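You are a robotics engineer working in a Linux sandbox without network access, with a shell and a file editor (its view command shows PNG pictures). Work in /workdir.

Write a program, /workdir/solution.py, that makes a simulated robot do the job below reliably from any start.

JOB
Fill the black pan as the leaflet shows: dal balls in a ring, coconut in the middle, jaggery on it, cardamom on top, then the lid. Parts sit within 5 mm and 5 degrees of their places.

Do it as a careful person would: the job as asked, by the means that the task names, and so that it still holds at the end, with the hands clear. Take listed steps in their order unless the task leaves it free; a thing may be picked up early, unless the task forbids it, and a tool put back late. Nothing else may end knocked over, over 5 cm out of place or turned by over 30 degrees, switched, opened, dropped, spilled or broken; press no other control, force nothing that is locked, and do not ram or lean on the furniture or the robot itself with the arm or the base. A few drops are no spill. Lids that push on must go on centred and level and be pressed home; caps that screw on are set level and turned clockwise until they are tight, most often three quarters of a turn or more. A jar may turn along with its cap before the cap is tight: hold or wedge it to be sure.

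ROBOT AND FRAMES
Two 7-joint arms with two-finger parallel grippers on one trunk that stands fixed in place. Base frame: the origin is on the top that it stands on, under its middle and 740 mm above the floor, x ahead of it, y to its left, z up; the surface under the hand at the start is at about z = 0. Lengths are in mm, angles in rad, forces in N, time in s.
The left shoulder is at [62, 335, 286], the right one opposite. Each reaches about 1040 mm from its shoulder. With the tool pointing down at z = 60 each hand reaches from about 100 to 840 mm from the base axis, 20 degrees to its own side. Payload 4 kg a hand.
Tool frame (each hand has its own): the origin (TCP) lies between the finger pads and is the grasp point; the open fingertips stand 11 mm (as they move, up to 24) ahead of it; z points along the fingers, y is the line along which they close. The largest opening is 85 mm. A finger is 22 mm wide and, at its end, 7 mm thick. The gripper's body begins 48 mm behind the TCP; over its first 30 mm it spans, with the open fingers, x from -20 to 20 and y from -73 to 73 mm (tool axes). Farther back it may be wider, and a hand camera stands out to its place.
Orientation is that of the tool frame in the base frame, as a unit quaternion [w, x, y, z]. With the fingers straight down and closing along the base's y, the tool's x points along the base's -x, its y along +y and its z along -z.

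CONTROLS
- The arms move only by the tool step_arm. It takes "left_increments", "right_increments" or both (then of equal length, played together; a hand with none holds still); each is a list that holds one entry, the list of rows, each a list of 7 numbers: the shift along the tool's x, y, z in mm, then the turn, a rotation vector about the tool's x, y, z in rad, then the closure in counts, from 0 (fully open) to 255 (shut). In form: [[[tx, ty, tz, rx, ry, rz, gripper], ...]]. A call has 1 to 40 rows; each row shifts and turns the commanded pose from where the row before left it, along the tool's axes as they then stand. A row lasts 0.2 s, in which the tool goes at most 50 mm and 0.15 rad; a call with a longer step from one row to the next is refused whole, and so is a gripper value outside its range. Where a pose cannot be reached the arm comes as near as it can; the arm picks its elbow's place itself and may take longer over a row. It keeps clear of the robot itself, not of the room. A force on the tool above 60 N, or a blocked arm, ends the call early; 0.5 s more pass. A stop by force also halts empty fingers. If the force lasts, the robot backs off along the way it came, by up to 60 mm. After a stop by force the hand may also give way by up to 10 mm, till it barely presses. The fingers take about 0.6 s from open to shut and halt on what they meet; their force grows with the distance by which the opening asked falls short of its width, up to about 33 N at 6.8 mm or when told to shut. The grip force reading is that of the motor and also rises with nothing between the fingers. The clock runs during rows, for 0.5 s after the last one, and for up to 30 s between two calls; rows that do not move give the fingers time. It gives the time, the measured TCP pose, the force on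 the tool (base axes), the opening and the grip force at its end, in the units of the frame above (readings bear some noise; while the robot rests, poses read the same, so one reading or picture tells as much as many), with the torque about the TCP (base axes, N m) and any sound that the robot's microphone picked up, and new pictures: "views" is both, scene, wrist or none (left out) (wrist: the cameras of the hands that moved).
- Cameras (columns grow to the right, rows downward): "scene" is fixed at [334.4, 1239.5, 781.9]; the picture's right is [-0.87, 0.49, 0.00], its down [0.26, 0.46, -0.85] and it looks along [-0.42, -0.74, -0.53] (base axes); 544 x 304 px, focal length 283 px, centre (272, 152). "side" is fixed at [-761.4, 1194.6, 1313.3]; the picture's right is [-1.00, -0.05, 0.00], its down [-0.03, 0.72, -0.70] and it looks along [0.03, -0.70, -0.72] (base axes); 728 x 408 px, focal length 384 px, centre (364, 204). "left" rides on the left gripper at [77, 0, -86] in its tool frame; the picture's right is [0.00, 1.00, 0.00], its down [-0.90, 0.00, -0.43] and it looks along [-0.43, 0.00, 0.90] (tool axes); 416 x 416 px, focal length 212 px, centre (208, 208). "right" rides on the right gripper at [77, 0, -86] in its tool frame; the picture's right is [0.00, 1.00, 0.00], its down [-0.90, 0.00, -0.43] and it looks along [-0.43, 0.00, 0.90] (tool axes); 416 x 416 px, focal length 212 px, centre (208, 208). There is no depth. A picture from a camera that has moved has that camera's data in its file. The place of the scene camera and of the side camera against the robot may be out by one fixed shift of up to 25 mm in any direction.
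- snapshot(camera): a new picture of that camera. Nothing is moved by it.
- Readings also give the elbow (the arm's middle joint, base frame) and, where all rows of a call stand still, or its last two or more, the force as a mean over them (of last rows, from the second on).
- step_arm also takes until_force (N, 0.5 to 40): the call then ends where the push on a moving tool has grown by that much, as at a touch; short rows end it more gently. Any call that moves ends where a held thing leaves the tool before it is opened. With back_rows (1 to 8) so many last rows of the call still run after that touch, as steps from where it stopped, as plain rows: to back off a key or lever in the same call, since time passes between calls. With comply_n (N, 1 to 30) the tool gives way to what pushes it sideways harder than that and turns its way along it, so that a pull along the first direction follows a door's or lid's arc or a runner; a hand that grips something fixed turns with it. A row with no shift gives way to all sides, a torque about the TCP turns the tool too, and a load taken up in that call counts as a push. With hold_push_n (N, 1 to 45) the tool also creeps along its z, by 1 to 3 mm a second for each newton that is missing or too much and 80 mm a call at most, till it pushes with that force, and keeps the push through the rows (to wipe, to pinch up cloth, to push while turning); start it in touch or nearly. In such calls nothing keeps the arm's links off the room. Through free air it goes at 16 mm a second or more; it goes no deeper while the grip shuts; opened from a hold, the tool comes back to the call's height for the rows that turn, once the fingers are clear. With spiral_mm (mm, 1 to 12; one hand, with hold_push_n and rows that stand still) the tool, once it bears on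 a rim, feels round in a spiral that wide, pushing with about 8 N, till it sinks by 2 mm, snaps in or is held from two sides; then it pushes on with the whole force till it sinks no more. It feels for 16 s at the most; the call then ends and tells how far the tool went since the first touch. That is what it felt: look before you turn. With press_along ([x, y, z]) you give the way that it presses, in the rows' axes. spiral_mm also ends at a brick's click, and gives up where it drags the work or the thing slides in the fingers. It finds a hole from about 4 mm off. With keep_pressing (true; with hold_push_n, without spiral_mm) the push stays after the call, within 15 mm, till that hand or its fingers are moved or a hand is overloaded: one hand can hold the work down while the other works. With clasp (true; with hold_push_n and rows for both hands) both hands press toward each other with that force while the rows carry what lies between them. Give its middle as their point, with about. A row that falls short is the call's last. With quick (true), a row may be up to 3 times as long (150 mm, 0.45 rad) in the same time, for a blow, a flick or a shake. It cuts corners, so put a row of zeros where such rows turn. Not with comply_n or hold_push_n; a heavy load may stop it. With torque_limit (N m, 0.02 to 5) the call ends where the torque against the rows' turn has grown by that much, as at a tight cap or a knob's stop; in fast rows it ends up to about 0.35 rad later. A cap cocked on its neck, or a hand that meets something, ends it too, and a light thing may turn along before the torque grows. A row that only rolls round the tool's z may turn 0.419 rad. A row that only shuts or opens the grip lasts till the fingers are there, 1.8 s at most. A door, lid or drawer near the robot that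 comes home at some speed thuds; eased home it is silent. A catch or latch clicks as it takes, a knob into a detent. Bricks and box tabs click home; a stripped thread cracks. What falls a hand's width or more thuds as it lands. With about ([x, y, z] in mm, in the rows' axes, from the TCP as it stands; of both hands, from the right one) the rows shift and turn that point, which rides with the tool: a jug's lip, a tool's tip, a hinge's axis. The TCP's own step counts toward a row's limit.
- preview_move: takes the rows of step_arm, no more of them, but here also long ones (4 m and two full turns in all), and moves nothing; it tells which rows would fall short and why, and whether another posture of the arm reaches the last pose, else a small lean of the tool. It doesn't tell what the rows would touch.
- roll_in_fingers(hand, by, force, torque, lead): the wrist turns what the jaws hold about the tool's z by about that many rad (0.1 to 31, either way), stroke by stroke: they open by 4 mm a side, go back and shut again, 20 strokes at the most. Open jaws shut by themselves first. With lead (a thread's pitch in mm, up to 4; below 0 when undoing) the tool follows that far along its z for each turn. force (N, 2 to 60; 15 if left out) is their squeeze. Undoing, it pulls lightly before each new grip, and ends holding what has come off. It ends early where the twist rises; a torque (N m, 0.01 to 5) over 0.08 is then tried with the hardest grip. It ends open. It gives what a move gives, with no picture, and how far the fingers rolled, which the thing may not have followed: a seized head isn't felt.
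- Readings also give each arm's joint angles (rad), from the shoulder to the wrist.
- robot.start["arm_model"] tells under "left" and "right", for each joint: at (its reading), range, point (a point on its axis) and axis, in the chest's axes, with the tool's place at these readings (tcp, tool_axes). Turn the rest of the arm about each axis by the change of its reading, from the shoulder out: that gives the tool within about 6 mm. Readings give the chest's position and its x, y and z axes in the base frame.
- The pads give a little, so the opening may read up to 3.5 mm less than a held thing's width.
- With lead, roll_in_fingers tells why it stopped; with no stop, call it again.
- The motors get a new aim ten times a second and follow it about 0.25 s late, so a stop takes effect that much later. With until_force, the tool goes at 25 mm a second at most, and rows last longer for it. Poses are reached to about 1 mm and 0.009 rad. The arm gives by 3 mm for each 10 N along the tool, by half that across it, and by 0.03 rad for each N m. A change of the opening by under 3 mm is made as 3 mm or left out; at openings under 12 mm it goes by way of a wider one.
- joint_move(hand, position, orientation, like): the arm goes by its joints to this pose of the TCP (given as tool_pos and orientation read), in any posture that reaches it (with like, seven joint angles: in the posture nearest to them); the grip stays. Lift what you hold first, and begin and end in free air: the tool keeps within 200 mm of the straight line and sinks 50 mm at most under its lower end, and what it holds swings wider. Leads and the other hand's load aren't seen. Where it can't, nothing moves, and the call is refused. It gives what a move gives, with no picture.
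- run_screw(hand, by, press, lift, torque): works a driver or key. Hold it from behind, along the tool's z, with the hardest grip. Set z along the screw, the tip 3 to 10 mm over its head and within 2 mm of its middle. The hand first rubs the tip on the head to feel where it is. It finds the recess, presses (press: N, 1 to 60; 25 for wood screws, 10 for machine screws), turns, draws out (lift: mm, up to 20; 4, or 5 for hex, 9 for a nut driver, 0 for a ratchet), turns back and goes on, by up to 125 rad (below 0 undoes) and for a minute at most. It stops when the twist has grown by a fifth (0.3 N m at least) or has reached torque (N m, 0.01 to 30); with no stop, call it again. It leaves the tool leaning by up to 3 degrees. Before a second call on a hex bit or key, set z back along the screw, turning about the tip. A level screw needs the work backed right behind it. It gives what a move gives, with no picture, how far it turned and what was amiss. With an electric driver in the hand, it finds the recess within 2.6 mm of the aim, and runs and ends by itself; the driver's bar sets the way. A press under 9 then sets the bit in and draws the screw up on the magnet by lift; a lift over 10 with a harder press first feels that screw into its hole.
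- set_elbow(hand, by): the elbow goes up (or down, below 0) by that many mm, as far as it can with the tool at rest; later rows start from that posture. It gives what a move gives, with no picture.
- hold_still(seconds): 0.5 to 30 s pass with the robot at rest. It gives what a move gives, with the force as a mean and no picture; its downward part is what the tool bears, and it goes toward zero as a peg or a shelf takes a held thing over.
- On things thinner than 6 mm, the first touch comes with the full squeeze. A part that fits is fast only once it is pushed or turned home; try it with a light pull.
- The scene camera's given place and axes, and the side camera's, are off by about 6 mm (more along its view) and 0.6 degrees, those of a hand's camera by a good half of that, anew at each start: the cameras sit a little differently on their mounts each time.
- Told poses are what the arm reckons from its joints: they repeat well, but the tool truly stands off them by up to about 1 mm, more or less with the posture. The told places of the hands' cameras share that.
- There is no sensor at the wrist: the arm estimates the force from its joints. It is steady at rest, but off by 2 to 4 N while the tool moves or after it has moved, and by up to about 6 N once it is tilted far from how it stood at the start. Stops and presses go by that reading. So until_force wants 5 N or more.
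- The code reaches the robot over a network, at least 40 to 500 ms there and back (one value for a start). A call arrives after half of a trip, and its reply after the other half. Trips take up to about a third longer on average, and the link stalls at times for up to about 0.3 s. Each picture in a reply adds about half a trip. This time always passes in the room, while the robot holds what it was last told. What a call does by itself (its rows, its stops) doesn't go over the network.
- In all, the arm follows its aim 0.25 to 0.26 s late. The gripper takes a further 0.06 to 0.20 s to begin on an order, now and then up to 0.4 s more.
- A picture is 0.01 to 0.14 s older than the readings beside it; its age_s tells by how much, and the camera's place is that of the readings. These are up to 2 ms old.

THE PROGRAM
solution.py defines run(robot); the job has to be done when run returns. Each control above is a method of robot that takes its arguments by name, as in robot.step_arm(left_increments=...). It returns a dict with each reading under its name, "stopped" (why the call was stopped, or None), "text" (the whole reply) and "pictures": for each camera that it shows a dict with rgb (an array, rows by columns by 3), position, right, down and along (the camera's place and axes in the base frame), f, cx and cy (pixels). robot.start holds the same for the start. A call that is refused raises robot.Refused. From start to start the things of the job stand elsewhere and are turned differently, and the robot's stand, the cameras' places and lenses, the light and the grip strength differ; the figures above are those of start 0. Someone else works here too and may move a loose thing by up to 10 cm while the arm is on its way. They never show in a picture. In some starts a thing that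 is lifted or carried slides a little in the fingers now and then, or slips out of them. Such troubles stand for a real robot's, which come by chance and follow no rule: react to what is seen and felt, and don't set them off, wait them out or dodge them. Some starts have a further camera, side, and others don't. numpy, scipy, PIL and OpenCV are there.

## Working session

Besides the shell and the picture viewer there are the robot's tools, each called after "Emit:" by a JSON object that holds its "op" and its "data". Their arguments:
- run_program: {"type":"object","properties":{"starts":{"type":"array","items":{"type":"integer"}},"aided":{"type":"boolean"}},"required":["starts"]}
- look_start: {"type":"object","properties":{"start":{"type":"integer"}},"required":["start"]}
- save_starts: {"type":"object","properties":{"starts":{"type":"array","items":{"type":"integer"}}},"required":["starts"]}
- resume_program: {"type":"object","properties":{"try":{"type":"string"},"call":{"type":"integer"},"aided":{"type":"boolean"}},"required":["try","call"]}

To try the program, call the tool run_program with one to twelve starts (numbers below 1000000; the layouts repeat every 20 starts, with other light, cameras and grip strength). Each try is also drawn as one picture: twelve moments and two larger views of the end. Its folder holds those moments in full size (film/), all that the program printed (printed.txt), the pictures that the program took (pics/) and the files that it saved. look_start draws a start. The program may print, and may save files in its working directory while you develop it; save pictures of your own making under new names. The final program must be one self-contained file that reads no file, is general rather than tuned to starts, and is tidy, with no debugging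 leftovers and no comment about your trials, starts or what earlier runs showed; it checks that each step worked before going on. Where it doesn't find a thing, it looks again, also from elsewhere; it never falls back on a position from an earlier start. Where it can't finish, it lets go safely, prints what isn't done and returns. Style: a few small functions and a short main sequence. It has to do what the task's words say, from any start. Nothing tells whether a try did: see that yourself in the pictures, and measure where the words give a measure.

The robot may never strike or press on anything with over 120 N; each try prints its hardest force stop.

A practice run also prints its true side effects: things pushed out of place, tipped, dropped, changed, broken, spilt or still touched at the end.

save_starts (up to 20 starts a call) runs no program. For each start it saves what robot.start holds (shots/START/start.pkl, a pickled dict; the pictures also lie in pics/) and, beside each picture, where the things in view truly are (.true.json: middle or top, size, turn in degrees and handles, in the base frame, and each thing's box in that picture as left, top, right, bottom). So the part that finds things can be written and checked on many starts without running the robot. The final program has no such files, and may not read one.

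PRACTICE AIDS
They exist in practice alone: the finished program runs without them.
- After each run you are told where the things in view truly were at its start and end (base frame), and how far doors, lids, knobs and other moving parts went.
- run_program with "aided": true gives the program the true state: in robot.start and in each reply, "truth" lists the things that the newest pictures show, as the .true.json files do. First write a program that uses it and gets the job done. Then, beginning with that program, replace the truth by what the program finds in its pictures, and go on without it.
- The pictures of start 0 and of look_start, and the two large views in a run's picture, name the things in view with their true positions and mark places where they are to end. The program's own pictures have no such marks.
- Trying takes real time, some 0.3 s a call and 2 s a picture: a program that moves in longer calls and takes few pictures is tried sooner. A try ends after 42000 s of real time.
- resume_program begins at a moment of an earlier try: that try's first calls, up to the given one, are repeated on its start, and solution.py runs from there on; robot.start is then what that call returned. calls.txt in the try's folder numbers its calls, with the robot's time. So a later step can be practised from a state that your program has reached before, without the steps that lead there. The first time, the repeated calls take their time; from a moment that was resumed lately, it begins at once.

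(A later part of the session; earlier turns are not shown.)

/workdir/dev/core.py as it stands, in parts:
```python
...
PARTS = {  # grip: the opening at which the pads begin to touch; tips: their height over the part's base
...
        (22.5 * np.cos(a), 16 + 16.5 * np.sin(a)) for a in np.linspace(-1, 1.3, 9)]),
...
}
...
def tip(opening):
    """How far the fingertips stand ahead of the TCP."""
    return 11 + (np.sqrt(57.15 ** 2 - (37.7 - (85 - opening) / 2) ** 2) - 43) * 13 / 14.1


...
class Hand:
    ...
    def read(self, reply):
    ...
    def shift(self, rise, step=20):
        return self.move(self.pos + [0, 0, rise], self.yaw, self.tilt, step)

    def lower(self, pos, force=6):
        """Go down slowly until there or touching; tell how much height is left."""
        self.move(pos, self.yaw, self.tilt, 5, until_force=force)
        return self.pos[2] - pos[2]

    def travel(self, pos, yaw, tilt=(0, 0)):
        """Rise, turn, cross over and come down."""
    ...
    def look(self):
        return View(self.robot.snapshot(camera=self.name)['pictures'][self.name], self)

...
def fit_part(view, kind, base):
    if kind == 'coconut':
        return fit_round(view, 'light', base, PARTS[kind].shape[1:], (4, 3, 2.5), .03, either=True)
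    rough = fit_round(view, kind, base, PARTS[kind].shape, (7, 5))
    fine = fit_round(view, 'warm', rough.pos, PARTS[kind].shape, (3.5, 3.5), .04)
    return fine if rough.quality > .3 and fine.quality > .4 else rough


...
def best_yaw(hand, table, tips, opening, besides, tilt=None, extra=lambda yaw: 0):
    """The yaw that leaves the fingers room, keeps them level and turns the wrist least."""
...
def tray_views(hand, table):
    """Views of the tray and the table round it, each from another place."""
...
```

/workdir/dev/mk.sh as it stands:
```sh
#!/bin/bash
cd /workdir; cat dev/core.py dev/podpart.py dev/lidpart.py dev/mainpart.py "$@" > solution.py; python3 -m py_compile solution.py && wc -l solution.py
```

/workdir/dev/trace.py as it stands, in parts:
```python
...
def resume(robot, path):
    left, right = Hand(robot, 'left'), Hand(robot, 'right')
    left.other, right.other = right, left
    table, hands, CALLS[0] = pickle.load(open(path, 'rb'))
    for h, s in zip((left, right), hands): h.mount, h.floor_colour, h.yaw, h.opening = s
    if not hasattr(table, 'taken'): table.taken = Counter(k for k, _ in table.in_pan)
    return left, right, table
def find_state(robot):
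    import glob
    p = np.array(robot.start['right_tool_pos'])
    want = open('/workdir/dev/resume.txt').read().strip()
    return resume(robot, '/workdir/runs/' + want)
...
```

```bash
cd /workdir && cat runs/03[45]*/trace.txt | awk '$2=="grip" && $5<0.25 {d=$4-$3; if (d<-0.9||d>0.9) n++; t++} END {print n+0, t}'; cat > dev/tail_j.py <<'EOF'


def dev_run(robot):
    left, right, table = find_state(robot)
    h = right
    next(tray_views(h, table))
    balls = [p for k, p in table.loose if k == 'ball']
    C = lambda w: round(255 * (1 - w / 85.3))
    Z = [0.] * 6; E = lambda s: [.05 * s, 0, 0, 0, 0, 0]
    def call(rows):
        r = robot.step_arm(right_increments=[rows]); h.read(r); return r
    styles = {
        'plain': lambda w: [Z + [C(w)]],
        'moving': lambda w: [E(1) + [C(w)], E(-1) + [C(w)], E(1) + [C(w)], E(-1) + [C(w)]],
        'long': lambda w: [Z + [C(w)]] * 8,
        'ramp3': lambda w: [E(1) + [C(w + 6.8)], E(-1) + [C(w + 3.4)], E(1) + [C(w)], E(-1) + [C(w)]],
        'ramp1': lambda w: [E((-1) ** k) + [C(w + 9 - k)] for k in range(10)],
        'ramp.3': lambda w: [E((-1) ** k) + [C(w) - 27 + k] for k in range(28)]}
    for base, (name, style) in zip(balls, styles.items()):
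        part = PARTS['ball']; h.opening = 54
        yaw = best_yaw(h, table, base + [0, 0, part.tips], 54, base)
        h.travel(base + [0, 0, 85], yaw)
        base = fit_part(h.look(), 'ball', base).pos
        h.lower(base + [0, 0, part.tips + tip(part.grip)])
        out = []
        for k in range(18):
            t0 = LAST[0]['time']; r = call(style(43.2)); dt = r['time'] - t0
            s = '%.1f/%.1f' % (h.width, h.squeeze) + ('(%.1f)' % dt if name == 'plain' else '')
            if k < 3: call([Z + [C(43.2)]]); s += '>%.1f/%.1f' % (h.width, h.squeeze)
            out.append(s)
            call([Z + [C(54)]])
        print(name, ' '.join(out))
        h.shift(60)
EOF
sed -i 's/^    for h, s in zip((left, right), hands): h.mount/    if table.tray: right.home[1] = table.tray.pos[1] - 280\n&/' dev/trace.py; dev/mk.sh dev/trace.py dev/tail_j.py
```

```text
3 404
1199 solution.py
```

Emit:
{"op": "resume_program", "data": {"try": "031_start1", "call": 73, "aided": true}}

```text
start 1: the program ran to its end; ended at 728 s after 264 calls; force stops 0; side effects: none; picture: runs/036_start1/film.png
truly, at the start (base frame, mm): black puran pan middle [405.0, 175.0, 25.0], turned -90.0 degrees; dal ball middle [283.0, -60.0, 21.0], turned 90.0 degrees; dal ball middle [283.0, -135.0, 21.0], turned 140.0 degrees; dal ball middle [358.0, -60.0, 21.0], turned -170.0 degrees; dal ball middle [358.0, -135.0, 21.0], turned -120.0 degrees; dal ball middle [433.0, -60.0, 21.0], turned -70.0 degrees; dal ball middle [433.0, -135.0, 21.0], turned -20.0 degrees; coconut cake middle [423.0, -235.0, 14.0], turned 90.0 degrees; jaggery block middle [336.0, -212.0, 15.0], turned 90.0 degrees; large cardamom middle [475.0, -248.0, 16.0], turned 98.0 degrees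; glass lid middle [359.0, 431.0, 34.0], turned -90.0 degrees; ingredient tray middle [358.0, -160.0, 9.0], turned -90.0 degrees; puran leaflet middle [645.0, 11.0, 133.0], turned -90.0 degrees; orange t-shirt middle [377.0, -468.0, 36.0], its own corners (two of the hem, then the upper outer ends) [[373.0, -389.0, 5.0], [381.0, -461.0, 5.0], [279.0, -517.0, 5.0], [454.0, -413.0, 5.0]], the middle of its top edge [355.0, -552.0, 9.0], 21% lying open; washing basket middle [368.0, -465.0, 40.0], turned -180.0 degrees
truly, at the end (base frame, mm): black puran pan middle [327.0, 193.0, 25.0], turned -89.0 degrees; dal ball middle [283.0, -60.0, 21.0], turned 89.0 degrees; dal ball middle [283.0, -136.0, 21.0], turned 140.0 degrees; dal ball middle [359.0, -61.0, 21.0], turned -169.0 degrees; dal ball middle [358.0, -135.0, 21.0], turned -119.0 degrees; dal ball middle [433.0, -60.0, 21.0], turned -70.0 degrees; dal ball middle [433.0, -135.0, 21.0], turned -20.0 degrees; coconut cake middle [423.0, -235.0, 14.0], turned 90.0 degrees; jaggery block middle [336.0, -212.0, 15.0], turned 90.0 degrees; glass lid middle [359.0, 431.0, 34.0], turned -90.0 degrees; ingredient tray middle [358.0, -160.0, 9.0], turned -90.0 degrees; puran leaflet middle [645.0, 11.0, 133.0], turned -90.0 degrees; red napkin middle [393.0, 679.0, 15.0], its own corners [[360.0, 650.0, 1.0], [303.0, 709.0, 7.0], [362.0, 740.0, 3.0], [485.0, 583.0, 1.0]], 33% lying open; orange t-shirt middle [377.0, -468.0, 36.0], its own corners (two of the hem, then the upper outer ends) [[373.0, -389.0, 5.0], [381.0, -461.0, 5.0], [279.0, -517.0, 5.0], [454.0, -413.0, 5.0]], the middle of its top edge [355.0, -552.0, 9.0], 21% lying open; washing basket middle [368.0, -465.0, 40.0], turned -180.0 degrees
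plain 44.0/1.1(2.3)>44.0/2.2 43.2/5.1(1.3)>43.2/5.6 43.2/5.5(1.3)>43.2/5.5 43.2/5.7(1.5) 44.0/2.1(1.3) 44.0/2.8(1.4) 43.2/5.5(1.3) 43.2/5.5(1.5) 44.0/1.5(1.3) 44.0/2.2(1.4) 43.2/5.2(1.6) 43.2/5.5(1.3) 43.2/5.2(1.3) 43.2/5.9(1.6) 43.2/5.5(1.3) 43.2/6.0(1.5) 44.4/1.9(1.4) 44.0/2.3(1.5)
moving 43.2/5.8>43.2/5.8 43.2/5.9>43.2/6.0 44.0/1.9>44.0/2.1 44.0/2.2 44.0/1.9 44.0/2.6 44.0/1.5 44.0/2.3 43.2/5.5 43.2/5.3 43.2/5.9 43.2/5.2 44.0/2.0 44.0/3.1 44.0/1.7 44.0/2.9 44.0/1.3 44.0/2.4
long 44.0/2.1>44.0/1.8 44.0/2.9>44.0/2.3 44.0/1.5>44.0/1.6 44.0/2.7 44.0/1.8 44.0/2.6 44.0/1.4 44.0/2.7 44.0/1.5 44.0/2.4 44.0/1.8 44.0/2.5 44.0/1.8 44.0/3.1 44.0/1.7 44.0/2.5 44.0/1.8 43.2/4.8
ramp3 44.0/1.1>44.0/1.3 44.0/0.8>44.0/0.9 43.6/1.8>43.6/1.7 44.0/1.0 43.6/1.8 44.0/1.3 42.8/4.9 44.0/1.5 44.0/1.0 43.6/1.8 44.0/1.0 44.0/1.1 43.6/2.1 44.0/1.6 44.0/1.2 43.6/2.1 44.0/1.4 43.6/2.3
ramp1 43.6/3.4>43.6/3.7 44.0/2.0>44.0/2.8 43.6/4.5>43.6/4.9 43.2/4.9 43.2/4.9 44.0/2.2 43.2/5.0 43.2/5.7 40.4/23.2 42.8/1.0 43.2/0.7 43.2/0.0 43.2/0.0 43.6/0.0 43.2/0.6 44.0/0.0 43.2/0.3 43.2/0.8
ramp.3 44.8/0.0>44.8/0.0 44.8/0.0>44.8/0.1 44.8/0.0>44.8/0.0 44.8/0.1 44.8/0.1 44.8/0.0 44.8/0.0 44.8/0.1 44.8/0.0 44.8/0.1 44.8/0.0 44.8/0.0 44.8/0.2 44.8/0.0 44.8/0.0 44.8/0.0 44.8/0.0 44.8/0.0
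```

```bash
cd /workdir && cat dev/mk.sh && wc -l dev/core.py dev/podpart.py dev/lidpart.py dev/mainpart.py && sed -n 1,330p dev/core.py
```

```text
#!/bin/bash
cd /workdir; cat dev/core.py dev/podpart.py dev/lidpart.py dev/mainpart.py "$@" > solution.py; python3 -m py_compile solution.py && wc -l solution.py
  818 dev/core.py
  152 dev/podpart.py
   68 dev/lidpart.py
   40 dev/mainpart.py
 1078 total
"""Fill the black pan: six dal balls in a ring, coconut, jaggery, cardamom, then the lid.

Everything is found with the hand cameras, which are first calibrated on the pan's rim.
Lengths are in mm and angles in rad, in the base frame.
"""
from collections import Counter
from itertools import chain, product
from types import SimpleNamespace

import cv2
import numpy as np
from scipy.optimize import least_squares
from scipy.spatial.transform import Rotation

rad, norm, PI = np.radians, np.linalg.norm, np.pi

# The leaflet's layout, about the pan's middle and from the direction of its handle.
RING_RADIUS, RING_TURN, POD_TURN = 69, rad(-15), rad(-45)
STEPS = ['ball'] * 6 + ['coconut', 'jaggery', 'cardamom', 'lid']

# Shapes are lists of (radius, height) rings.
PAN_RIM, PAN_FLOOR = [(114.7, 49.5)], 4.9
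LID_RIM, LID_SEAT, KNOB_GRIP = [(120.5, 10.5)], 42.5, 68
TRAY_HALF, TRAY_FLOOR, TRAY_WALL, TRAY_STAND = np.array([120., 150.]), 4.2, 12.5, np.array([-74.5, -105])
POD_LENGTH, POD_WIDTH, POD_SEATED, POD_AHEAD, POD_RELEASE = 21, 9, 8.7, 20.5, 24.2
PARTS = {  # grip: the opening at which the pads begin to touch; tips: their height over the part's base
    'ball': SimpleNamespace(width=45, height=33, grip=44, tips=3.8, shape=[
        (22.5 * np.cos(a), 16 + 16.5 * np.sin(a)) for a in np.linspace(-1, 1.3, 9)]),
    'coconut': SimpleNamespace(width=54, height=20, grip=50.7, tips=2.8, shape=[(26.5, 1), (26.5, 17)]),
    'jaggery': SimpleNamespace(width=42, height=22, grip=40.1, tips=2.5, shape=[(20.3, 1), (16.3, 21)]),
}
LONGEST_REACH = 715  # from the shoulder, with the fingers down
NEAR, NEAR_ENOUGH = 3.2, 4.4  # measured miss allowed for a part just set down, and for one that was accepted


class Trouble(Exception):
    """A step cannot be finished."""


# ---------------------------------------------------------------- geometry

def rot(*vector):
    return Rotation.from_rotvec(vector).as_matrix()


def unit(angle):
    return np.stack([np.cos(angle), np.sin(angle)], -1)


def turned(xy, angle):
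    return np.asarray(xy)[..., :2] @ rot(0, 0, angle)[:2, :2].T


def at(xy, z):
    xy = np.asarray(xy, float)[..., :2]
    return np.concatenate([xy, np.broadcast_to(z, xy.shape[:-1])[..., None]], -1)


def apart(a, b):
    return norm(np.asarray(a)[..., :2] - np.asarray(b)[..., :2], axis=-1)


def wrap(angle, middle=0., period=2 * PI):
    return (angle - middle + period / 2) % period - period / 2 + middle


def ramp(value, zero, one):
    return np.clip((value - zero) / (one - zero), 0, 1)


def grid(xs, ys):
    return np.stack(np.meshgrid(xs, ys, indexing='ij'), -1)


DOWN = np.diag([-1., 1, -1])
ROUND = unit(np.linspace(0, 2 * PI, 72, endpoint=False))
TABLE = grid(np.arange(100, 620, 2.), np.arange(-640, 680, 2.))


def frame(yaw, tilt=(0, 0)):
    """Tool axes: fingers down, tilted, then turned about the vertical."""
    return rot(0, 0, yaw) @ rot(*tilt, 0) @ DOWN


def tilt_of(axes, yaw):
    return Rotation.from_matrix(rot(0, 0, -yaw) @ axes @ DOWN).as_rotvec()[:2]


def tip(opening):
    """How far the fingertips stand ahead of the TCP."""
    return 11 + (np.sqrt(57.15 ** 2 - (37.7 - (85 - opening) / 2) ** 2) - 43) * 13 / 14.1


# ---------------------------------------------------------------- the hands

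class Hand:
    def __init__(self, robot, name):
        self.robot, self.name = robot, name
        self.side = 1 if name == 'left' else -1
        self.shoulder = np.array([60, 330 * self.side, 286.])
        self.home = np.array([430, 520 if name == 'left' else -440, 320.])
        self.opening, self.yaw, self.other = 85, 0, None
        self.mount, self.floor_colour = np.zeros(6), np.full(3, 70.)
        self.read(robot.start)

    def read(self, reply):
        self.pos = np.array(reply[self.name + '_tool_pos'], float)
        self.axes = Rotation.from_quat(np.roll(reply[self.name + '_orientation'], -1)).as_matrix()
        m = self.axes @ DOWN
        self.yaw = wrap(np.arctan2(m[1, 0] - m[0, 1], m[0, 0] + m[1, 1]), self.yaw)
        self.tilt = tilt_of(self.axes, self.yaw)
        self.crooked = abs(reply[self.name + '_joint angles'][2])
        self.width = reply[self.name + '_grip_width']
        self.squeeze = reply[self.name + '_gripper_force']
        self.holding = self.squeeze > .25

    def bearing(self, pos):
        return np.arctan2(pos[1] - self.shoulder[1], pos[0] - self.shoulder[0])

    def twist(self, yaw, pos):
        """The last joint's angle, from one end of its range."""
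        return self.side * (yaw - self.bearing(pos))

    def wound(self, yaw, pos, period=2 * PI):
        """The equivalent yaw that lies best within the last joint's range."""
        return wrap(yaw, self.bearing(pos) + self.side * (period / 2 + (rad(30) if period < 4 else 0)), period)

    def leaned(self, pos, axes):
        """The axes, leaned outward as far as needed to keep the wrist off the shoulder."""
        hinge = at(unit(self.bearing(pos) + PI / 2), 0)
        for angle in np.arange(0, .6, .01):
            leaned = rot(*hinge * angle) @ axes
            if norm(pos - 309.5 * leaned[:, 2] - self.shoulder) >= 254:
                break
        return leaned

    def play(self, rows, **stops):
        closure = round(float(np.clip(255 * (1 - self.opening / 85.3), 0, 255)))
        rows = [[*map(float, row), closure] for row in rows]
        reply = self.robot.step_arm(**{self.name + '_increments': [rows]}, **stops)
        self.read(reply)
        return reply['stopped'] or ''

    def rows_to(self, pos, yaw, tilt, step):
        """Rows towards a pose; they stop short after some turning of the wrist, which swings the elbow."""
        start, end = np.r_[self.pos, self.yaw, self.tilt], np.r_[pos, yaw, tilt]
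        count = int(max(norm((end - start)[:3]) / step, norm((end - start)[3:]) / .12)) + 1
        strain = norm(np.r_[self.twist(yaw, pos) - self.twist(self.yaw, self.pos), tilt - self.tilt])
        at_once = min(40, int(np.ceil(count * .55 / max(strain, .55))))
        here, axes = self.pos, self.axes
        for pose in np.linspace(start, end, count + 1)[1:at_once + 1]:
            turn = Rotation.from_matrix(axes.T @ self.leaned(pose[:3], frame(pose[3], pose[4:]))).as_rotvec()
            turn *= .148 / max(norm(turn), .148)
            yield np.r_[axes.T @ (pose[:3] - here), turn]
            here, axes, self.yaw = pose[:3], axes @ rot(*turn), pose[3]

    def move(self, pos, yaw=None, tilt=(0, 0), step=40, **stops):
        """Go straight to a pose, keeping the elbow up; tell whether the hand got there."""
        yaw = self.yaw if yaw is None else yaw
        for _ in range(4 if stops else 14):
            if self.crooked > .35 and self.pos[2] > 80:
                self.read(self.robot.set_elbow(hand=self.name, by=200))
            before = self.pos, self.yaw
            stopped = self.play(self.rows_to(pos, yaw, tilt, step), **stops)
            if norm(self.pos - pos) < (1 if stopped else 2.5) and abs(self.yaw - yaw) < .1:
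                return True
            if 'limit' in stopped or 'blocked' in stopped or norm(self.pos - before[0]) + 10 * abs(self.yaw - before[1]) < 1.5:
                break
        return False

    def shift(self, rise, step=20):
        return self.move(self.pos + [0, 0, rise], self.yaw, self.tilt, step)

    def lower(self, pos, force=6):
        """Go down slowly until there or touching; tell how much height is left."""
        self.move(pos, self.yaw, self.tilt, 5, until_force=force)
        return self.pos[2] - pos[2]

    def travel(self, pos, yaw, tilt=(0, 0)):
        """Rise, turn, cross over and come down."""
        twist = self.twist(yaw, pos)
        swivel = (abs(twist - self.twist(self.yaw, self.pos)) > .7 or self.crooked > .5) and norm(self.tilt) < .6
        height = max(pos[2], min(self.pos[2], 160), 135 * swivel)
        if height > self.pos[2] + 10:
            self.shift(min(height - self.pos[2], 80), 40)
        if swivel:
            self.swivel(twist)
        arrived = self.move(at(pos, height), yaw, tilt)
        if arrived and height > pos[2] + 1:
            arrived = self.move(pos, yaw, tilt, 30)
        return arrived

    def swivel(self, twist):
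        """Turn on the spot by the joints, into the posture with the elbow up: rows would swing the elbow out."""
        yaw = self.bearing(self.pos) + self.side * twist
        axes = self.leaned(self.pos, frame(yaw))
        wrist = self.pos - 309.5 * axes[:, 2] - self.shoulder
        reach = norm(wrist)
        upper = np.arccos(wrist[2] / reach) - np.arccos(min((421 ** 2 + reach ** 2 - 314 ** 2) / (842 * reach), 1))
        elbow = np.arccos(min((reach ** 2 - 421 ** 2 - 314 ** 2) / (2 * 421 * 314), 1))
        like = [-self.side * self.bearing(self.pos), upper, 0, elbow, 0, PI - upper - elbow, PI - twist]
        try:
            reply = self.robot.joint_move(hand=self.name, position=self.pos.tolist(), like=list(map(float, like)),
                                          orientation=np.roll(Rotation.from_matrix(axes).as_quat(), 1).tolist())
        except self.robot.Refused:
            return
        self.yaw = yaw
        self.read(reply)

    def grip(self, opening):
        self.opening = opening
        if self.play([np.zeros(6)]):
            self.play([np.zeros(6)])

    def grips_with(self, squeeze):
        """Whether the grip has this force, and keeps most of it for a moment."""
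        if self.squeeze < squeeze:
            return False
        self.play([np.zeros(6)] * 4)
        return self.squeeze > .8 * squeeze

    def loaded(self):
        """Whether something is held; the force reading flickers, so it is asked more than once."""
        for _ in range(2):
            if not self.holding:
                self.play([np.zeros(6)])
        return self.holding

    def look(self):
        return View(self.robot.snapshot(camera=self.name)['pictures'][self.name], self)

    def look_at(self, xy, height, yaw, back=50):
        """A picture with the camera this far back from being right over a point."""
        self.travel(at(xy, height) + frame(yaw) @ [back - 77, 0, 0], yaw)
        return self.look()

    def park(self):
        if norm(self.pos - self.home) > 10:
            self.travel(self.home, self.bearing(self.home) + self.side * rad(70))


# ---------------------------------------------------------------- seeing

class View:
    """A hand camera's picture: its geometry, colour maps, and what the fingers hide."""

    def __init__(self, picture, hand):
        self.picture = picture
        self.middle = np.array([picture['cx'], picture['cy']]) - .5
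        self.aim(hand.mount)
        self.rgb = cv2.GaussianBlur(picture['rgb'].astype(np.float32), (0, 0), .7)
        balanced = (self.rgb * hand.floor_colour[1] / hand.floor_colour).transpose(2, 0, 1)
        r, g, b = np.log(balanced + 4)
        red, yellow = r - g, g - b
        self.maps = {
            'light': g, 'dark': -(g + b) / 2, 'pale': b - r, 'grey': ramp(r - b, .5, .2),
            'warm': (balanced[0] - balanced[2]) / 60, 'green': (balanced[1] - balanced[::2].mean(0)) / 60,
            'ball': ramp(yellow, .6, 1) * ramp(red, .6, .48) * ramp(red, .08, .2),
            'coconut': ramp(r - b, .5, .2) * ramp(g - np.log(hand.floor_colour[1] + 4), .3, .6),
            'jaggery': ramp(red, .3, .55),
            'pod': ramp(yellow / 4 - red, .04, .24) * ramp(red, .2, .1)}
        self.hidden = np.zeros(g.shape, np.uint8)
        self.hidden[278:] = 1
        for side in (-1, 1):
            finger = [(x, side * (hand.width / 2 + y), tip(hand.width) - z)
                      for x in (-12, 12) for y, z in ((-.5, 0), (8, 0), (-.5, 40), (22, 40))]
            pixels = self.project(hand.pos + finger @ hand.axes.T).astype(np.int32)
            cv2.fillConvexPoly(self.hidden, cv2.convexHull(pixels), 1)

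    def aim(self, mount):
        axes = np.array([self.picture[key] for key in ('right', 'down', 'along')])
        self.pos, self.axes = self.picture['position'] + mount[:3] @ axes, rot(*mount[3:]) @ axes

    def project(self, points):
        seen = (points - self.pos) @ self.axes.T
        return seen[..., :2] / np.maximum(seen[..., 2:], 1) * self.picture['f'] + self.middle

    def on_plane(self, pixels, z):
        rays = at((pixels - self.middle) / self.picture['f'], 1) @ self.axes
        return self.pos + rays * (z - self.pos[2]) / rays[..., 2:]

    def sample(self, name, points):
        """A map's values at a grid of points, NaN where they are not seen."""
        image = np.where(self.hidden, np.nan, self.maps[name]).astype(np.float32)
        return cv2.remap(image, self.project(points).astype(np.float32), None, cv2.INTER_LINEAR, borderValue=np.nan)


def filtered(plan, kernel):
    return cv2.filter2D(np.nan_to_num(plan).astype(np.float32), -1, kernel, borderType=cv2.BORDER_CONSTANT)


def offsets(reach):
    span = 2. * np.arange(-(reach // 2), reach // 2 + 1)
    return grid(span, span)


def band(plan, inner, outer):
    """Mean of a top view of the table between two radii round each point."""
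    radius = norm(offsets(outer), axis=-1)
    kernel = 1. * (radius >= inner) * (radius <= outer)
    seen = filtered(np.isfinite(plan), kernel)
    return filtered(plan, kernel) / np.where(seen > .35 * kernel.sum(), seen, np.nan)


def ring_score(plan, radius):
    """How well edges of either sign run round each point at this radius."""
    slope = np.nan_to_num(np.gradient(plan, axis=0) + 1j * np.gradient(plan, axis=1))
    field = slope ** 2 / (abs(slope) ** 2 + .015 ** 2)
    around = offsets(radius + 4) @ [1, 1j]
    kernel = ramp(abs(abs(around) - radius), 3, 0)
    kernel = kernel / kernel.sum() * np.exp(2j * np.angle(around))
    return filtered(field.real, kernel.real) + filtered(field.imag, kernel.imag)


def peaks(score, least, spacing):
    score = np.nan_to_num(score)
    while score.max() > least:
        xy = TABLE[np.unravel_index(score.argmax(), score.shape)]
        yield xy
        score[apart(TABLE, xy) < spacing] = 0


def edges(view, name, points, normals, reach, either=False):
    """Offset along each normal to a map's steepest fall, and the height of that fall."""
    steps = np.linspace(-reach, reach, 41)
    profile = view.sample(name, points[:, None] + at(normals, 0)[:, None] * steps[:, None])
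    span = max(1, round(14 / reach))
    fall = profile[:, :-2 * span] - profile[:, 2 * span:]
    whole = np.isfinite(fall).all(1)
    fall = np.nan_to_num(abs(fall) if either else fall)
```

```bash
cd /workdir && sed -n 331,800p dev/core.py
```

```text
    best = fall.max(1, keepdims=True)
    close = abs(np.arange(fall.shape[1]) - fall.argmax(1)[:, None]) <= 2 * span
    weight = np.maximum(fall - .7 * best, 0) * close + 1e-9
    return weight @ steps[span:-span] / weight.sum(1), best[:, 0] * whole


def robust_solve(rows, values, weight):
    share = weight
    for _ in range(8):
        change = np.linalg.solve(rows.T * share @ rows + 1e-3 * np.eye(rows.shape[1]), rows.T * share @ values)
        share = weight / (1 + (values - rows @ change) ** 2)
    return change, share


def fit_round(view, name, base, shape, reaches=(9, 6, 4), least=.1, either=False):
    """Fit the outline of an upright round thing, starting from where its base is thought to be."""
    base, grown = np.array(base, float), 0
    radii, heights = np.array(shape, float).T
    for reach in reaches:
        outermost = (((ROUND @ (base - view.pos)[:2])[:, None] + radii) / (view.pos[2] - base[2] - heights)).argmax(1)
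        points = base + at(ROUND * (radii[outermost, None] + grown), heights[outermost])
        offset, strength = edges(view, name, points, ROUND, reach, either)
        change, share = robust_solve(np.r_[at(ROUND, 1), [[0, 0, 1]]], np.r_[offset, -grown], np.r_[strength > least, 3.])
        base[:2] += change[:2]
        grown += change[2]
    found = points + at(ROUND * offset[:, None], 0)
    return SimpleNamespace(pos=base, grown=grown, quality=share[:-1].mean(), points=found[share[:-1] > .3])


def find_pan(view):
    plan = view.sample('dark', at(TABLE, PAN_RIM[0][1]))
    for xy in peaks(band(plan, 98, 108) - band(plan, 118, 128), .4, 100):
        fit = fit_round(view, 'dark', at(xy, 0), PAN_RIM)
        if fit.quality > .25:
            return fit


def find_handle(view, pan):
    """Direction of the pan's handle: a dark bar with lighter table on both sides."""
    angles, radii = rad(np.arange(360.)), np.arange(155, 250, 6.)[:, None]
    beside = [view.sample('dark', at(pan[:2] + unit(angles) * radii[..., None] + unit(angles + PI / 2) * side, 42))
              for side in (-5, 5, -19, 19)]
    score = np.nansum(np.minimum(*beside[:2]) - np.maximum(*beside[2:]), 0) / len(radii)
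    angle = angles[score.argmax()]
    (left, sharp_left), (right, sharp_right) = (
        edges(view, 'dark', at(pan[:2] + unit(angle) * radii + normal * 12, 42), normal + 0 * radii, 7)
        for normal in (unit(angle + PI / 2), unit(angle - PI / 2)))
    good = np.minimum(sharp_left, sharp_right) > .1
    if score.max() > .45 and good.sum() > 5:
        return angle + np.median(((left - right) / 2 / radii[:, 0])[good])


def find_tray(view):
    plan, scores = view.sample('grey', at(TABLE, 12)) - .5, {}
    for yaw in rad(np.arange(-18, 19, 6)):
        outside = (abs(turned(offsets(200), -yaw)) - TRAY_HALF).max(-1)
        inner, outer = 1. * (abs(outside + 13) < 9), 1. * (abs(outside - 12) < 8)
        scores[yaw] = filtered(plan, (inner - outer) / inner.sum())
    yaw = max(scores, key=lambda key: scores[key].max())
    xy = next(peaks(scores[yaw], .45, 100), None)
    if xy is None:
        return None
    sides = np.repeat(unit(np.arange(4) * PI / 2), 15, 0)
    border = (sides + np.tile(np.linspace(-.8, .8, 15), 4)[:, None] * sides[:, ::-1]) * TRAY_HALF
    for reach in (14, 7, 5):
        normals, points = turned(sides, yaw), turned(border, yaw)
        offset, strength = edges(view, 'grey', at(xy + points, 12), normals, reach)
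        lever = (turned(points, PI / 2) * normals).sum(1) / 100
        change, share = robust_solve(np.c_[normals, lever, np.ones(60)], offset, 1. * (strength > .08))
        xy, yaw = xy + change[:2], yaw + change[2] / 100
    return SimpleNamespace(pos=xy, yaw=yaw) if share.mean() > .35 else None


def fit_part(view, kind, base):
    if kind == 'coconut':
        return fit_round(view, 'light', base, PARTS[kind].shape[1:], (4, 3, 2.5), .03, either=True)
    rough = fit_round(view, kind, base, PARTS[kind].shape, (7, 5))
    fine = fit_round(view, 'warm', rough.pos, PARTS[kind].shape, (3.5, 3.5), .04)
    return fine if rough.quality > .3 and fine.quality > .4 else rough


def find_parts(view, kind, table):
    """Where parts of a kind stand, the clearest first."""
    points = at(TABLE, TRAY_FLOOR + 17)
    if kind == 'coconut':
        score = ring_score(view.sample('light', points), 26) * band(view.sample('grey', points), 0, 22)
    else:
        plan = view.sample(kind, points)
        score = band(plan, 0, 16) - band(plan, 28, 34)
    fits = [fit_part(view, kind, at(xy, floor_at(table, xy))) for xy in peaks(score * within_work(table), .45, 35)]
    least = .6 if kind == 'coconut' else .4
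    return [fit.pos for fit in sorted(fits, key=lambda fit: -fit.quality) if fit.quality > least and abs(fit.grown) < 4]


def find_stray(view, kind, table, region):
    """A patch of a part's colour that no upright part accounts for."""
    score = band(view.sample(kind, at(TABLE, 25)), 0, 8) * region
    for other, pos in table.loose + table.in_pan:
        score[apart(TABLE, pos) < 36 * (other == kind)] = 0
    return next(peaks(score, .8, 40), None)


def fit_toppled(views, kind, xy, floor):
    """Middle and upward axis of a part that lies anyhow, from its outlines in several views."""
    part, outlines = PARTS[kind], []
    cloud = np.concatenate([at(ROUND * radius, z - part.height / 2) for radius, z in part.shape])
    for view in views:
        mask = cv2.morphologyEx(((view.maps[kind] > .5) > view.hidden).astype(np.uint8), cv2.MORPH_OPEN, np.ones((7, 7)))
        count, labels, _, middles = cv2.connectedComponentsWithStats(mask)
        if count > 1:
            nearest = 1 + apart(middles[1:], view.project(at(xy, 25))).argmin()
            outlines.append((view, (np.argwhere(labels == nearest)[:, ::-1] @ ROUND.T).max(0)))
    if len(outlines) < 2:
        return None

    def misfit(x):
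        points = x[:3] + cloud @ rot(*x[3:], 0).T
        gaps = [(view.project(points) @ ROUND.T).max(0) - outline for view, outline in outlines]
        return np.concatenate(gaps + [np.full(8, points[:, 2].min() - floor - 1)])
    best = min((least_squares(misfit, np.r_[xy, 25, tilt * direction], loss='soft_l1', x_scale=[1, 1, 1, .05, .05], max_nfev=25)
                for tilt in (.4, 1.5, 2.8) for direction in ROUND[::18]), key=lambda fit: fit.cost)
    axis = rot(*best.x[3:], 0)[:, 2]
    if kind != 'jaggery':
        axis = axis * np.sign(axis[2])
    if apart(best.x, xy) < 30 and np.median(abs(best.fun)) < 2.5:
        return SimpleNamespace(pos=best.x[:3], tilt=np.arccos(axis[2]), towards=np.arctan2(axis[1], axis[0]))


def fit_pod(view, xy, floor):
    """The cardamom's middle and the direction of its long axis, from its green patch."""
    around = grid(*[np.arange(-22, 22.1, .4)] * 2)
    green = np.nan_to_num(view.sample('pod', at(xy[:2] + around, floor + 4)))
    count, labels, stats, _ = cv2.connectedComponentsWithStats((green > .3).astype(np.uint8))
    if count < 2:
        return None
    weight = green * (labels == 1 + stats[1:, cv2.CC_STAT_AREA].argmax())
    middle = (around * weight[..., None]).sum((0, 1)) / weight.sum()
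    moment = (((around - middle) @ [1, 1j]) ** 2 * weight).sum()
    if 35 < weight.sum() * .4 ** 2 < 260:
        return SimpleNamespace(pos=at(xy[:2] + middle, floor), axis=np.angle(moment) / 2)


def find_pod(view, table):
    plan = view.sample('pod', at(TABLE, TRAY_FLOOR + 4))
    for xy in peaks((band(plan, 0, 4) - band(plan, 14, 20)) * within_work(table), .3, 30):
        pod = fit_pod(view, xy, floor_at(table, xy))
        if pod:
            return pod


def find_lid(view):
    """The lid on the table: a black knob in the middle of a steel ring."""
    plan = view.sample('dark', at(TABLE, 62))
    for xy in peaks(band(plan, 0, 12) - band(plan, 26, 32), .4, 40):
        fit = fit_round(view, 'pale', at(xy, 0), LID_RIM, least=.05)
        if fit.quality > .4 and abs(fit.grown) < 4:
            return fit.pos


# ---------------------------------------------------------------- what is known of the table

def on_tray(table, xy):
    return turned(np.asarray(xy)[..., :2] - table.tray.pos, -table.tray.yaw)


def from_tray(table, xy):
    return table.tray.pos + turned(xy, table.tray.yaw)


def within_work(table):
    """Where parts are looked for: not on the leaflet behind the work, nor in what stands beside the tray."""
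    x, y = np.moveaxis(on_tray(table, TABLE), -1, 0)
    return (x < TRAY_HALF[0] + 45) & (y > -TRAY_HALF[1] - 30) | (apart(TABLE, table.pan) < 120)


def floor_at(table, xy):
    if apart(xy, table.pan) < PAN_RIM[0][0]:
        return PAN_FLOOR
    return TRAY_FLOOR if (abs(on_tray(table, xy)) < TRAY_HALF).all() else 0.


def place_of(table, step):
    """Where the base of this step's part belongs."""
    if step < 6:
        return at(table.pan + RING_RADIUS * unit(table.handle + RING_TURN + step * PI / 3), PAN_FLOOR)
    return at(table.pan, PAN_FLOOR + sum(PARTS[kind].height for kind in STEPS[6:step]))


def obstacles(table, besides):
    """Points on the tops of all that the hand must miss, leaving out the part at `besides`."""
    line = np.linspace(-1, 1, 120)[:, None]
    frame_line = np.concatenate([side + line * side[::-1] for side in unit(np.arange(4) * PI / 2)])
    points = [at(from_tray(table, frame_line * (TRAY_HALF - inset)), TRAY_WALL) for inset in (0, 4.5)]
    points.append(at(from_tray(table, TRAY_STAND + 14.5 * ROUND), 17))
    points += [at(from_tray(table, line * [150, 0] - [0, TRAY_HALF[1] + gap]), z) for gap, z in ((37, 80), (65, 115))]
    points += [at(table.pan + radius * ROUND, z) for radius, z in ((100, 8), (107, 28), (114, 50), (118, 50))]
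    points.append(at(table.pan + unit(table.handle) * (195 + 75 * line), 55))
    for kind, pos in table.loose + table.in_pan:
        if apart(pos, besides) > 12:
            points += [pos + at(ROUND * radius, z + 3) for radius, z in PARTS[kind].shape[::2]]
    return np.concatenate(points)


def room(points, tips, axes, opening):
    """The least gap between the hand, with its fingertips at `tips`, and the points."""
    x, y, z = ((points - tips) @ axes).T
    depth = np.interp(-z, [35, 36, 84, 85], [11, 19.5, 19.5, 38])
    span = np.minimum(opening / 2 + np.interp(-z, [0, 12, 37, 50, 88], [7, 8, 20, 31, 50]), 73)
    camera = np.max([abs(x - 77) - 25, abs(y) - 25, z + 80], 0)
    return min(np.max([abs(x) - depth, abs(y) - span, z], 0).min(), camera.min())


def best_yaw(hand, table, tips, opening, besides, tilt=None, extra=lambda yaw: 0):
    """The yaw that leaves the fingers room, keeps them level and turns the wrist least."""
    points = obstacles(table, besides)

    def cost(yaw):
        axes = hand.leaned(tips + [0, 0, 20], frame(yaw)) if tilt is None else frame(yaw, tilt)
        gap = min(room(points, tips, axes, opening), 8)
        return 20 * abs(axes[2, 1]) + abs(hand.twist(yaw, tips) - rad(70)) - gap + extra(yaw)
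    return min(hand.bearing(tips) + hand.side * rad(np.arange(25, 336, 10)), key=cost)


# ---------------------------------------------------------------- looking about

def locate_pan(hand, table):
    for xy in (table.pan, (400, -120), (400, 200), (300, 50)):
        fit = find_pan(hand.look_at(xy, 280, hand.wound(rad(-45), xy, PI)))
        if fit:
            table.pan = fit.pos[:2]
            return
    raise Trouble('the pan was not found')


def solve_mount(views, rims, pan):
    """The camera's offset on its mount that makes all views agree on the rim; and their misfit."""
    radius, height = PAN_RIM[0]

    def misfit(x):
        for view in views:
            view.aim(x[:6])
        gaps = [apart(view.on_plane(rim, height), x[6:8]) - x[8] for view, rim in zip(views, rims)]
        return np.concatenate(gaps + [x[:3] / 3, x[3:6] / .006, [(x[8] - radius) / .7]])
    best = least_squares(misfit, np.r_[np.zeros(6), pan, radius], loss='soft_l1', f_scale=.5, x_scale='jac')
    return best.x[:6], np.percentile(abs(misfit(best.x)), 90)


def calibrate(hand, table):
    """Find the camera's true place from four views of the rim, and its colour cast from the pan's floor."""
    for _ in range(4):
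        locate_pan(hand, table)
        views = [hand.look_at(table.pan, height, hand.bearing(table.pan) + hand.side * rad(turn), back)
                 for turn, height, back in ((270, 200, 50), (200, 110, 40), (110, 200, 50), (35, 110, 40))]
        fits = [find_pan(view) for view in views]
        if not all(fits):
            continue
        mount, misfit = solve_mount(views, [view.project(fit.points) for view, fit in zip(views, fits)], table.pan)
        if misfit < 1.2 and norm(mount[:3]) < 20:
            floor = views[0].project(at(table.pan + offsets(50), PAN_FLOOR)).astype(int)
            hand.mount, hand.floor_colour = mount, views[0].rgb[floor[..., 1], floor[..., 0]].mean((0, 1))
            return
    raise Trouble(f'the {hand.name} camera could not be calibrated')


def inspect_pan(hand, table):
    """Look into the pan from above and measure where it and its handle are."""
    for attempt in range(5):
        view = hand.look_at(table.pan, 190, hand.wound(table.handle - rad(80), table.pan, PI))
        fit = find_pan(view)
        if not fit:
            locate_pan(hand, table)
            continue
        moved, table.pan = apart(fit.pos, table.pan), fit.pos[:2]
        handle = find_handle(view, table.pan)
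        table.handle = table.handle + rad(70) if handle is None else handle
        if handle is not None and moved < 25:
            return view
    raise Trouble('the pan and its handle were not seen clearly')


def survey_pan(hand, table):
    """Note what stands upright in the pan and what lies there toppled."""
    view = inspect_pan(hand, table)
    table.in_pan = [(kind, pos) for kind in PARTS for pos in find_parts(view, kind, table)
                    if 20 * (kind != 'ball') <= apart(pos, table.pan) < 110]
    for step, name, reaches in ((6, 'light', (14, 7, 3)), (7, 'jaggery', (14, 7, 4))):
        kind, place = STEPS[step], place_of(table, step)
        fit = fit_round(view, name, place, PARTS[kind].shape[step == 6:], reaches)
        if fit.quality > .45 and abs(fit.grown) < 3.5 and apart(fit.pos, place) < 20:
            table.in_pan.append((kind, fit_part(view, kind, fit.pos).pos if step == 7 else fit.pos))
    missing = [kind for kind in PARTS if sum(k == kind for k, _ in table.in_pan) < min(table.taken[kind], STEPS.count(kind))]
    strays = [(kind, find_stray(view, kind, table, apart(TABLE, table.pan) < 106)) for kind in missing]
    table.strays = [(kind, xy) for kind, xy in strays if xy is not None]
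    return view


def miss(table, step):
    """How far this step's part is from its place."""
    return min([apart(pos, place_of(table, step)) for kind, pos in table.in_pan if kind == STEPS[step]], default=np.inf)


def tray_views(hand, table):
    """Views of the tray and the table round it, each from another place."""
    for shift, height, turn in (((10, 0), 240, 45), ((0, -50), 200, 100), ((0, 70), 240, 200), ((-90, 60), 280, 290)):
        xy = table.tray.pos + shift
        view = hand.look_at(xy, height, hand.bearing(xy) + hand.side * rad(turn), 70)
        table.tray = find_tray(view) or table.tray
        table.loose = [(kind, pos) for kind in PARTS for pos in find_parts(view, kind, table)
                       if apart(pos, table.pan) > 120]
        yield view


def locate_tray(hand, table):
    for shift in ((0, -300), (0, -420), (60, -200), (-80, -300)):
        xy = table.pan + shift
        table.tray = find_tray(hand.look_at(xy, 280, hand.bearing(xy) + hand.side * rad(45), 70))
        if table.tray:
            return
    raise Trouble('the tray was not found')


# ---------------------------------------------------------------- the round parts

def grasp(hand, pos, widths, squeeze=2.2):
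    """Go down round a thing, close to one width after another until it is felt, and lift it.

    The food is soft and the jaws may drive right to the width asked, so the widths creep up on it.
    Small changes of the opening are not obeyed, so each one is reached from a wider one.
    """
    opening = hand.opening
    if hand.lower(pos) < 2.5:
        for width in widths:
            hand.grip(width)
            if hand.grips_with(squeeze) or width == widths[-1]:
                break
            hand.grip(width + 4)
    hand.move(at(hand.pos, max(pos[2] + 40, 92)), hand.yaw, hand.tilt, 20)
    if hand.opening < opening and hand.loaded():
        return True
    hand.grip(opening)
    return False


def pick(hand, table, kind, base, squeeze):
    """Look closely and take an upright part gently; tell whether it came along."""
    part = PARTS[kind]
    hand.opening = part.width + (9 if apart(base, table.pan) < 120 else 14)
    yaw = best_yaw(hand, table, base + [0, 0, part.tips], hand.opening, base)
    axes = hand.leaned(base + [0, 0, 25], frame(yaw))
    to_tcp = [0, 0, part.tips + 11 * abs(axes[2, 0]) / 2] - axes[:, 2] * tip(part.grip)
    if not hand.travel(base + to_tcp + [0, 0, 58], yaw, tilt_of(axes, yaw)):
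        return False
    fit = fit_part(hand.look(), kind, base)
    if fit.quality < .3 or apart(fit.pos, base) > 8:
        return False
    hand.move(fit.pos + to_tcp + [0, 0, 50], yaw, hand.tilt)
    return grasp(hand, fit.pos + to_tcp, part.grip - np.arange(0, 5, 1 / 3), squeeze)


def free_spot(table):
    """A place on the tray that both hands reach, as clear of parts as can be."""
    spots = from_tray(table, np.array([(40, 108), (-10, 108), (40, 55), (-10, 55), (85, 108), (20, 0)]))
    return max(spots, key=lambda xy: min([apart(xy, pos) for _, pos in table.loose] + [70]))


def set_aside(hand, table, height, yaw=None):
    """Lay what is held on the tray, letting go with the TCP at this height over its floor."""
    spot = free_spot(table)
    hand.travel(at(spot, 110), hand.bearing(spot) + hand.side * rad(120) if yaw is None else hand.wound(yaw, spot))
    hand.lower(at(spot, TRAY_FLOOR + height))
    hand.grip(hand.width + 8)
    hand.shift(70)


def tip_over(left, table, middle, height, pitch):
    """Pitch what is held, camera side up, and let it go on the tray; `middle` is in the tool's axes.

    The hand points away from its shoulder for this, so that the elbow stays up.
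    """
    spot = from_tray(table, (40, -85))
    yaw = left.bearing(spot) + PI
    target = at(spot, TRAY_FLOOR + height) - frame(yaw, (0, pitch)) @ middle
    above = at(free_spot(table), 135)
    left.travel(above, yaw)
    if left.move(at(target, 110), yaw, (0, pitch)):
        left.lower(target)
    left.grip(left.width + 9)
    left.shift(80)
    left.move(above, yaw)


def set_upright(right, table, kind, xy):
    """Study a part from three sides; if it has toppled, move it to the tray and stand it up."""
    part, floor, left = PARTS[kind], floor_at(table, xy), right.other
    views = [right.look_at(xy, 140, right.bearing(xy) - rad(turn), 90) for turn in (50, 170, 290)]
    lying = fit_toppled(views, kind, xy, floor)
    if lying is None or (lying.tilt < rad(15) and not table.strays):
        return False
    hand = left if lying.tilt > rad(40) and apart(xy, left.shoulder) < LONGEST_REACH else right
    hand.other.park()
    tips = at(lying.pos, max(lying.pos[2] - 10, floor + part.tips))
    hand.opening = part.width + 10
    yaw = best_yaw(hand, table, tips, hand.opening, tips,
                   extra=lambda yaw: 25 * np.sin(lying.tilt) * abs(wrap(yaw - lying.towards - PI)))
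    hand.travel(at(tips, 110), yaw)
    if grasp(hand, tips + [0, 0, tip(part.grip)], np.arange(part.width, part.grip - 6, -.5)):
        ahead = tip(part.grip) - (lying.pos[2] - tips[2])
        if hand is left:
            tip_over(left, table, [0, 0, ahead], part.width / 2 + 2, min(lying.tilt, rad(64)))
        else:
            set_aside(right, table, ahead + part.width / 2)
    left.park()
    return True


def choose_part(hand, table, step):
    """The part for this step: one that stands astray in the pan, else one from the tray."""
    kind, place = STEPS[step], place_of(table, step)
    taken = np.array([place_of(table, other) for other in range(6) if other != step])
    astray = [pos for k, pos in table.in_pan if k == kind and apart(taken, pos).min() > 15]
    if astray:
        return min(astray, key=lambda pos: apart(pos, place))
    for view in tray_views(hand, table):
        found = [pos for k, pos in table.loose if k == kind]
        if found:
            return max(found, key=lambda pos: pos[1]) if kind == 'ball' else found[0]
        off_tray = (abs(on_tray(table, TABLE)) > TRAY_HALF + 10).any(-1)
        region = within_work(table) & (TABLE[..., 1] < table.pan[1]) & (off_tray | (kind != 'coconut'))
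        xy = find_stray(view, kind, table, region)
        if xy is not None:
            table.strays = [(kind, xy)]
            set_upright(hand, table, kind, xy)
            break
    return None


def pan_stands_still(hand, table):
    """Look past what is held; if the pan has been moved, note its new place."""
    fit = find_pan(hand.look())
    if not fit or apart(fit.pos, table.pan) < 4:
        return True
    table.in_pan = [(kind, pos + at(fit.pos[:2] - table.pan, 0)) for kind, pos in table.in_pan]
    table.pan = fit.pos[:2]
    return False


def put(hand, table, step, source):
    """Carry the held part low to its place and set it down."""
    part, tilt, lean = PARTS[STEPS[step]], hand.tilt, abs(hand.axes[2, 0])
    for _ in range(3):
        tips = place_of(table, step) + [0, 0, part.tips + 11 * lean / 2 + .6]
        yaw = best_yaw(hand, table, tips, part.width + 6, source, tilt)
        target = tips - frame(yaw, tilt)[:, 2] * tip(part.grip)
        hand.travel(at(target, max(hand.pos[2], target[2] + 40)), yaw, tilt)
        if pan_stands_still(hand, table):
            break
    if hand.loaded() and hand.lower(target) > 12:
        hand.move(at(hand.pos, 115), hand.yaw, hand.tilt, 20)
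        return set_aside(hand, table, tip(part.grip) + part.tips + 2)
    hand.grip(part.width + 6)
    hand.move(at(hand.pos, 115), hand.yaw, hand.tilt, 20)


def fill(hand, table):
    """Put in balls, coconut and jaggery, checking all of them after each one."""
    tries, slips, step = [0] * 8, [0] * 8, None
    while True:
        view = survey_pan(hand, table)
        step = next((other for other in range(8)
                     if miss(table, other) > (NEAR if other == step and tries[step] < 3 else NEAR_ENOUGH)), None)
```

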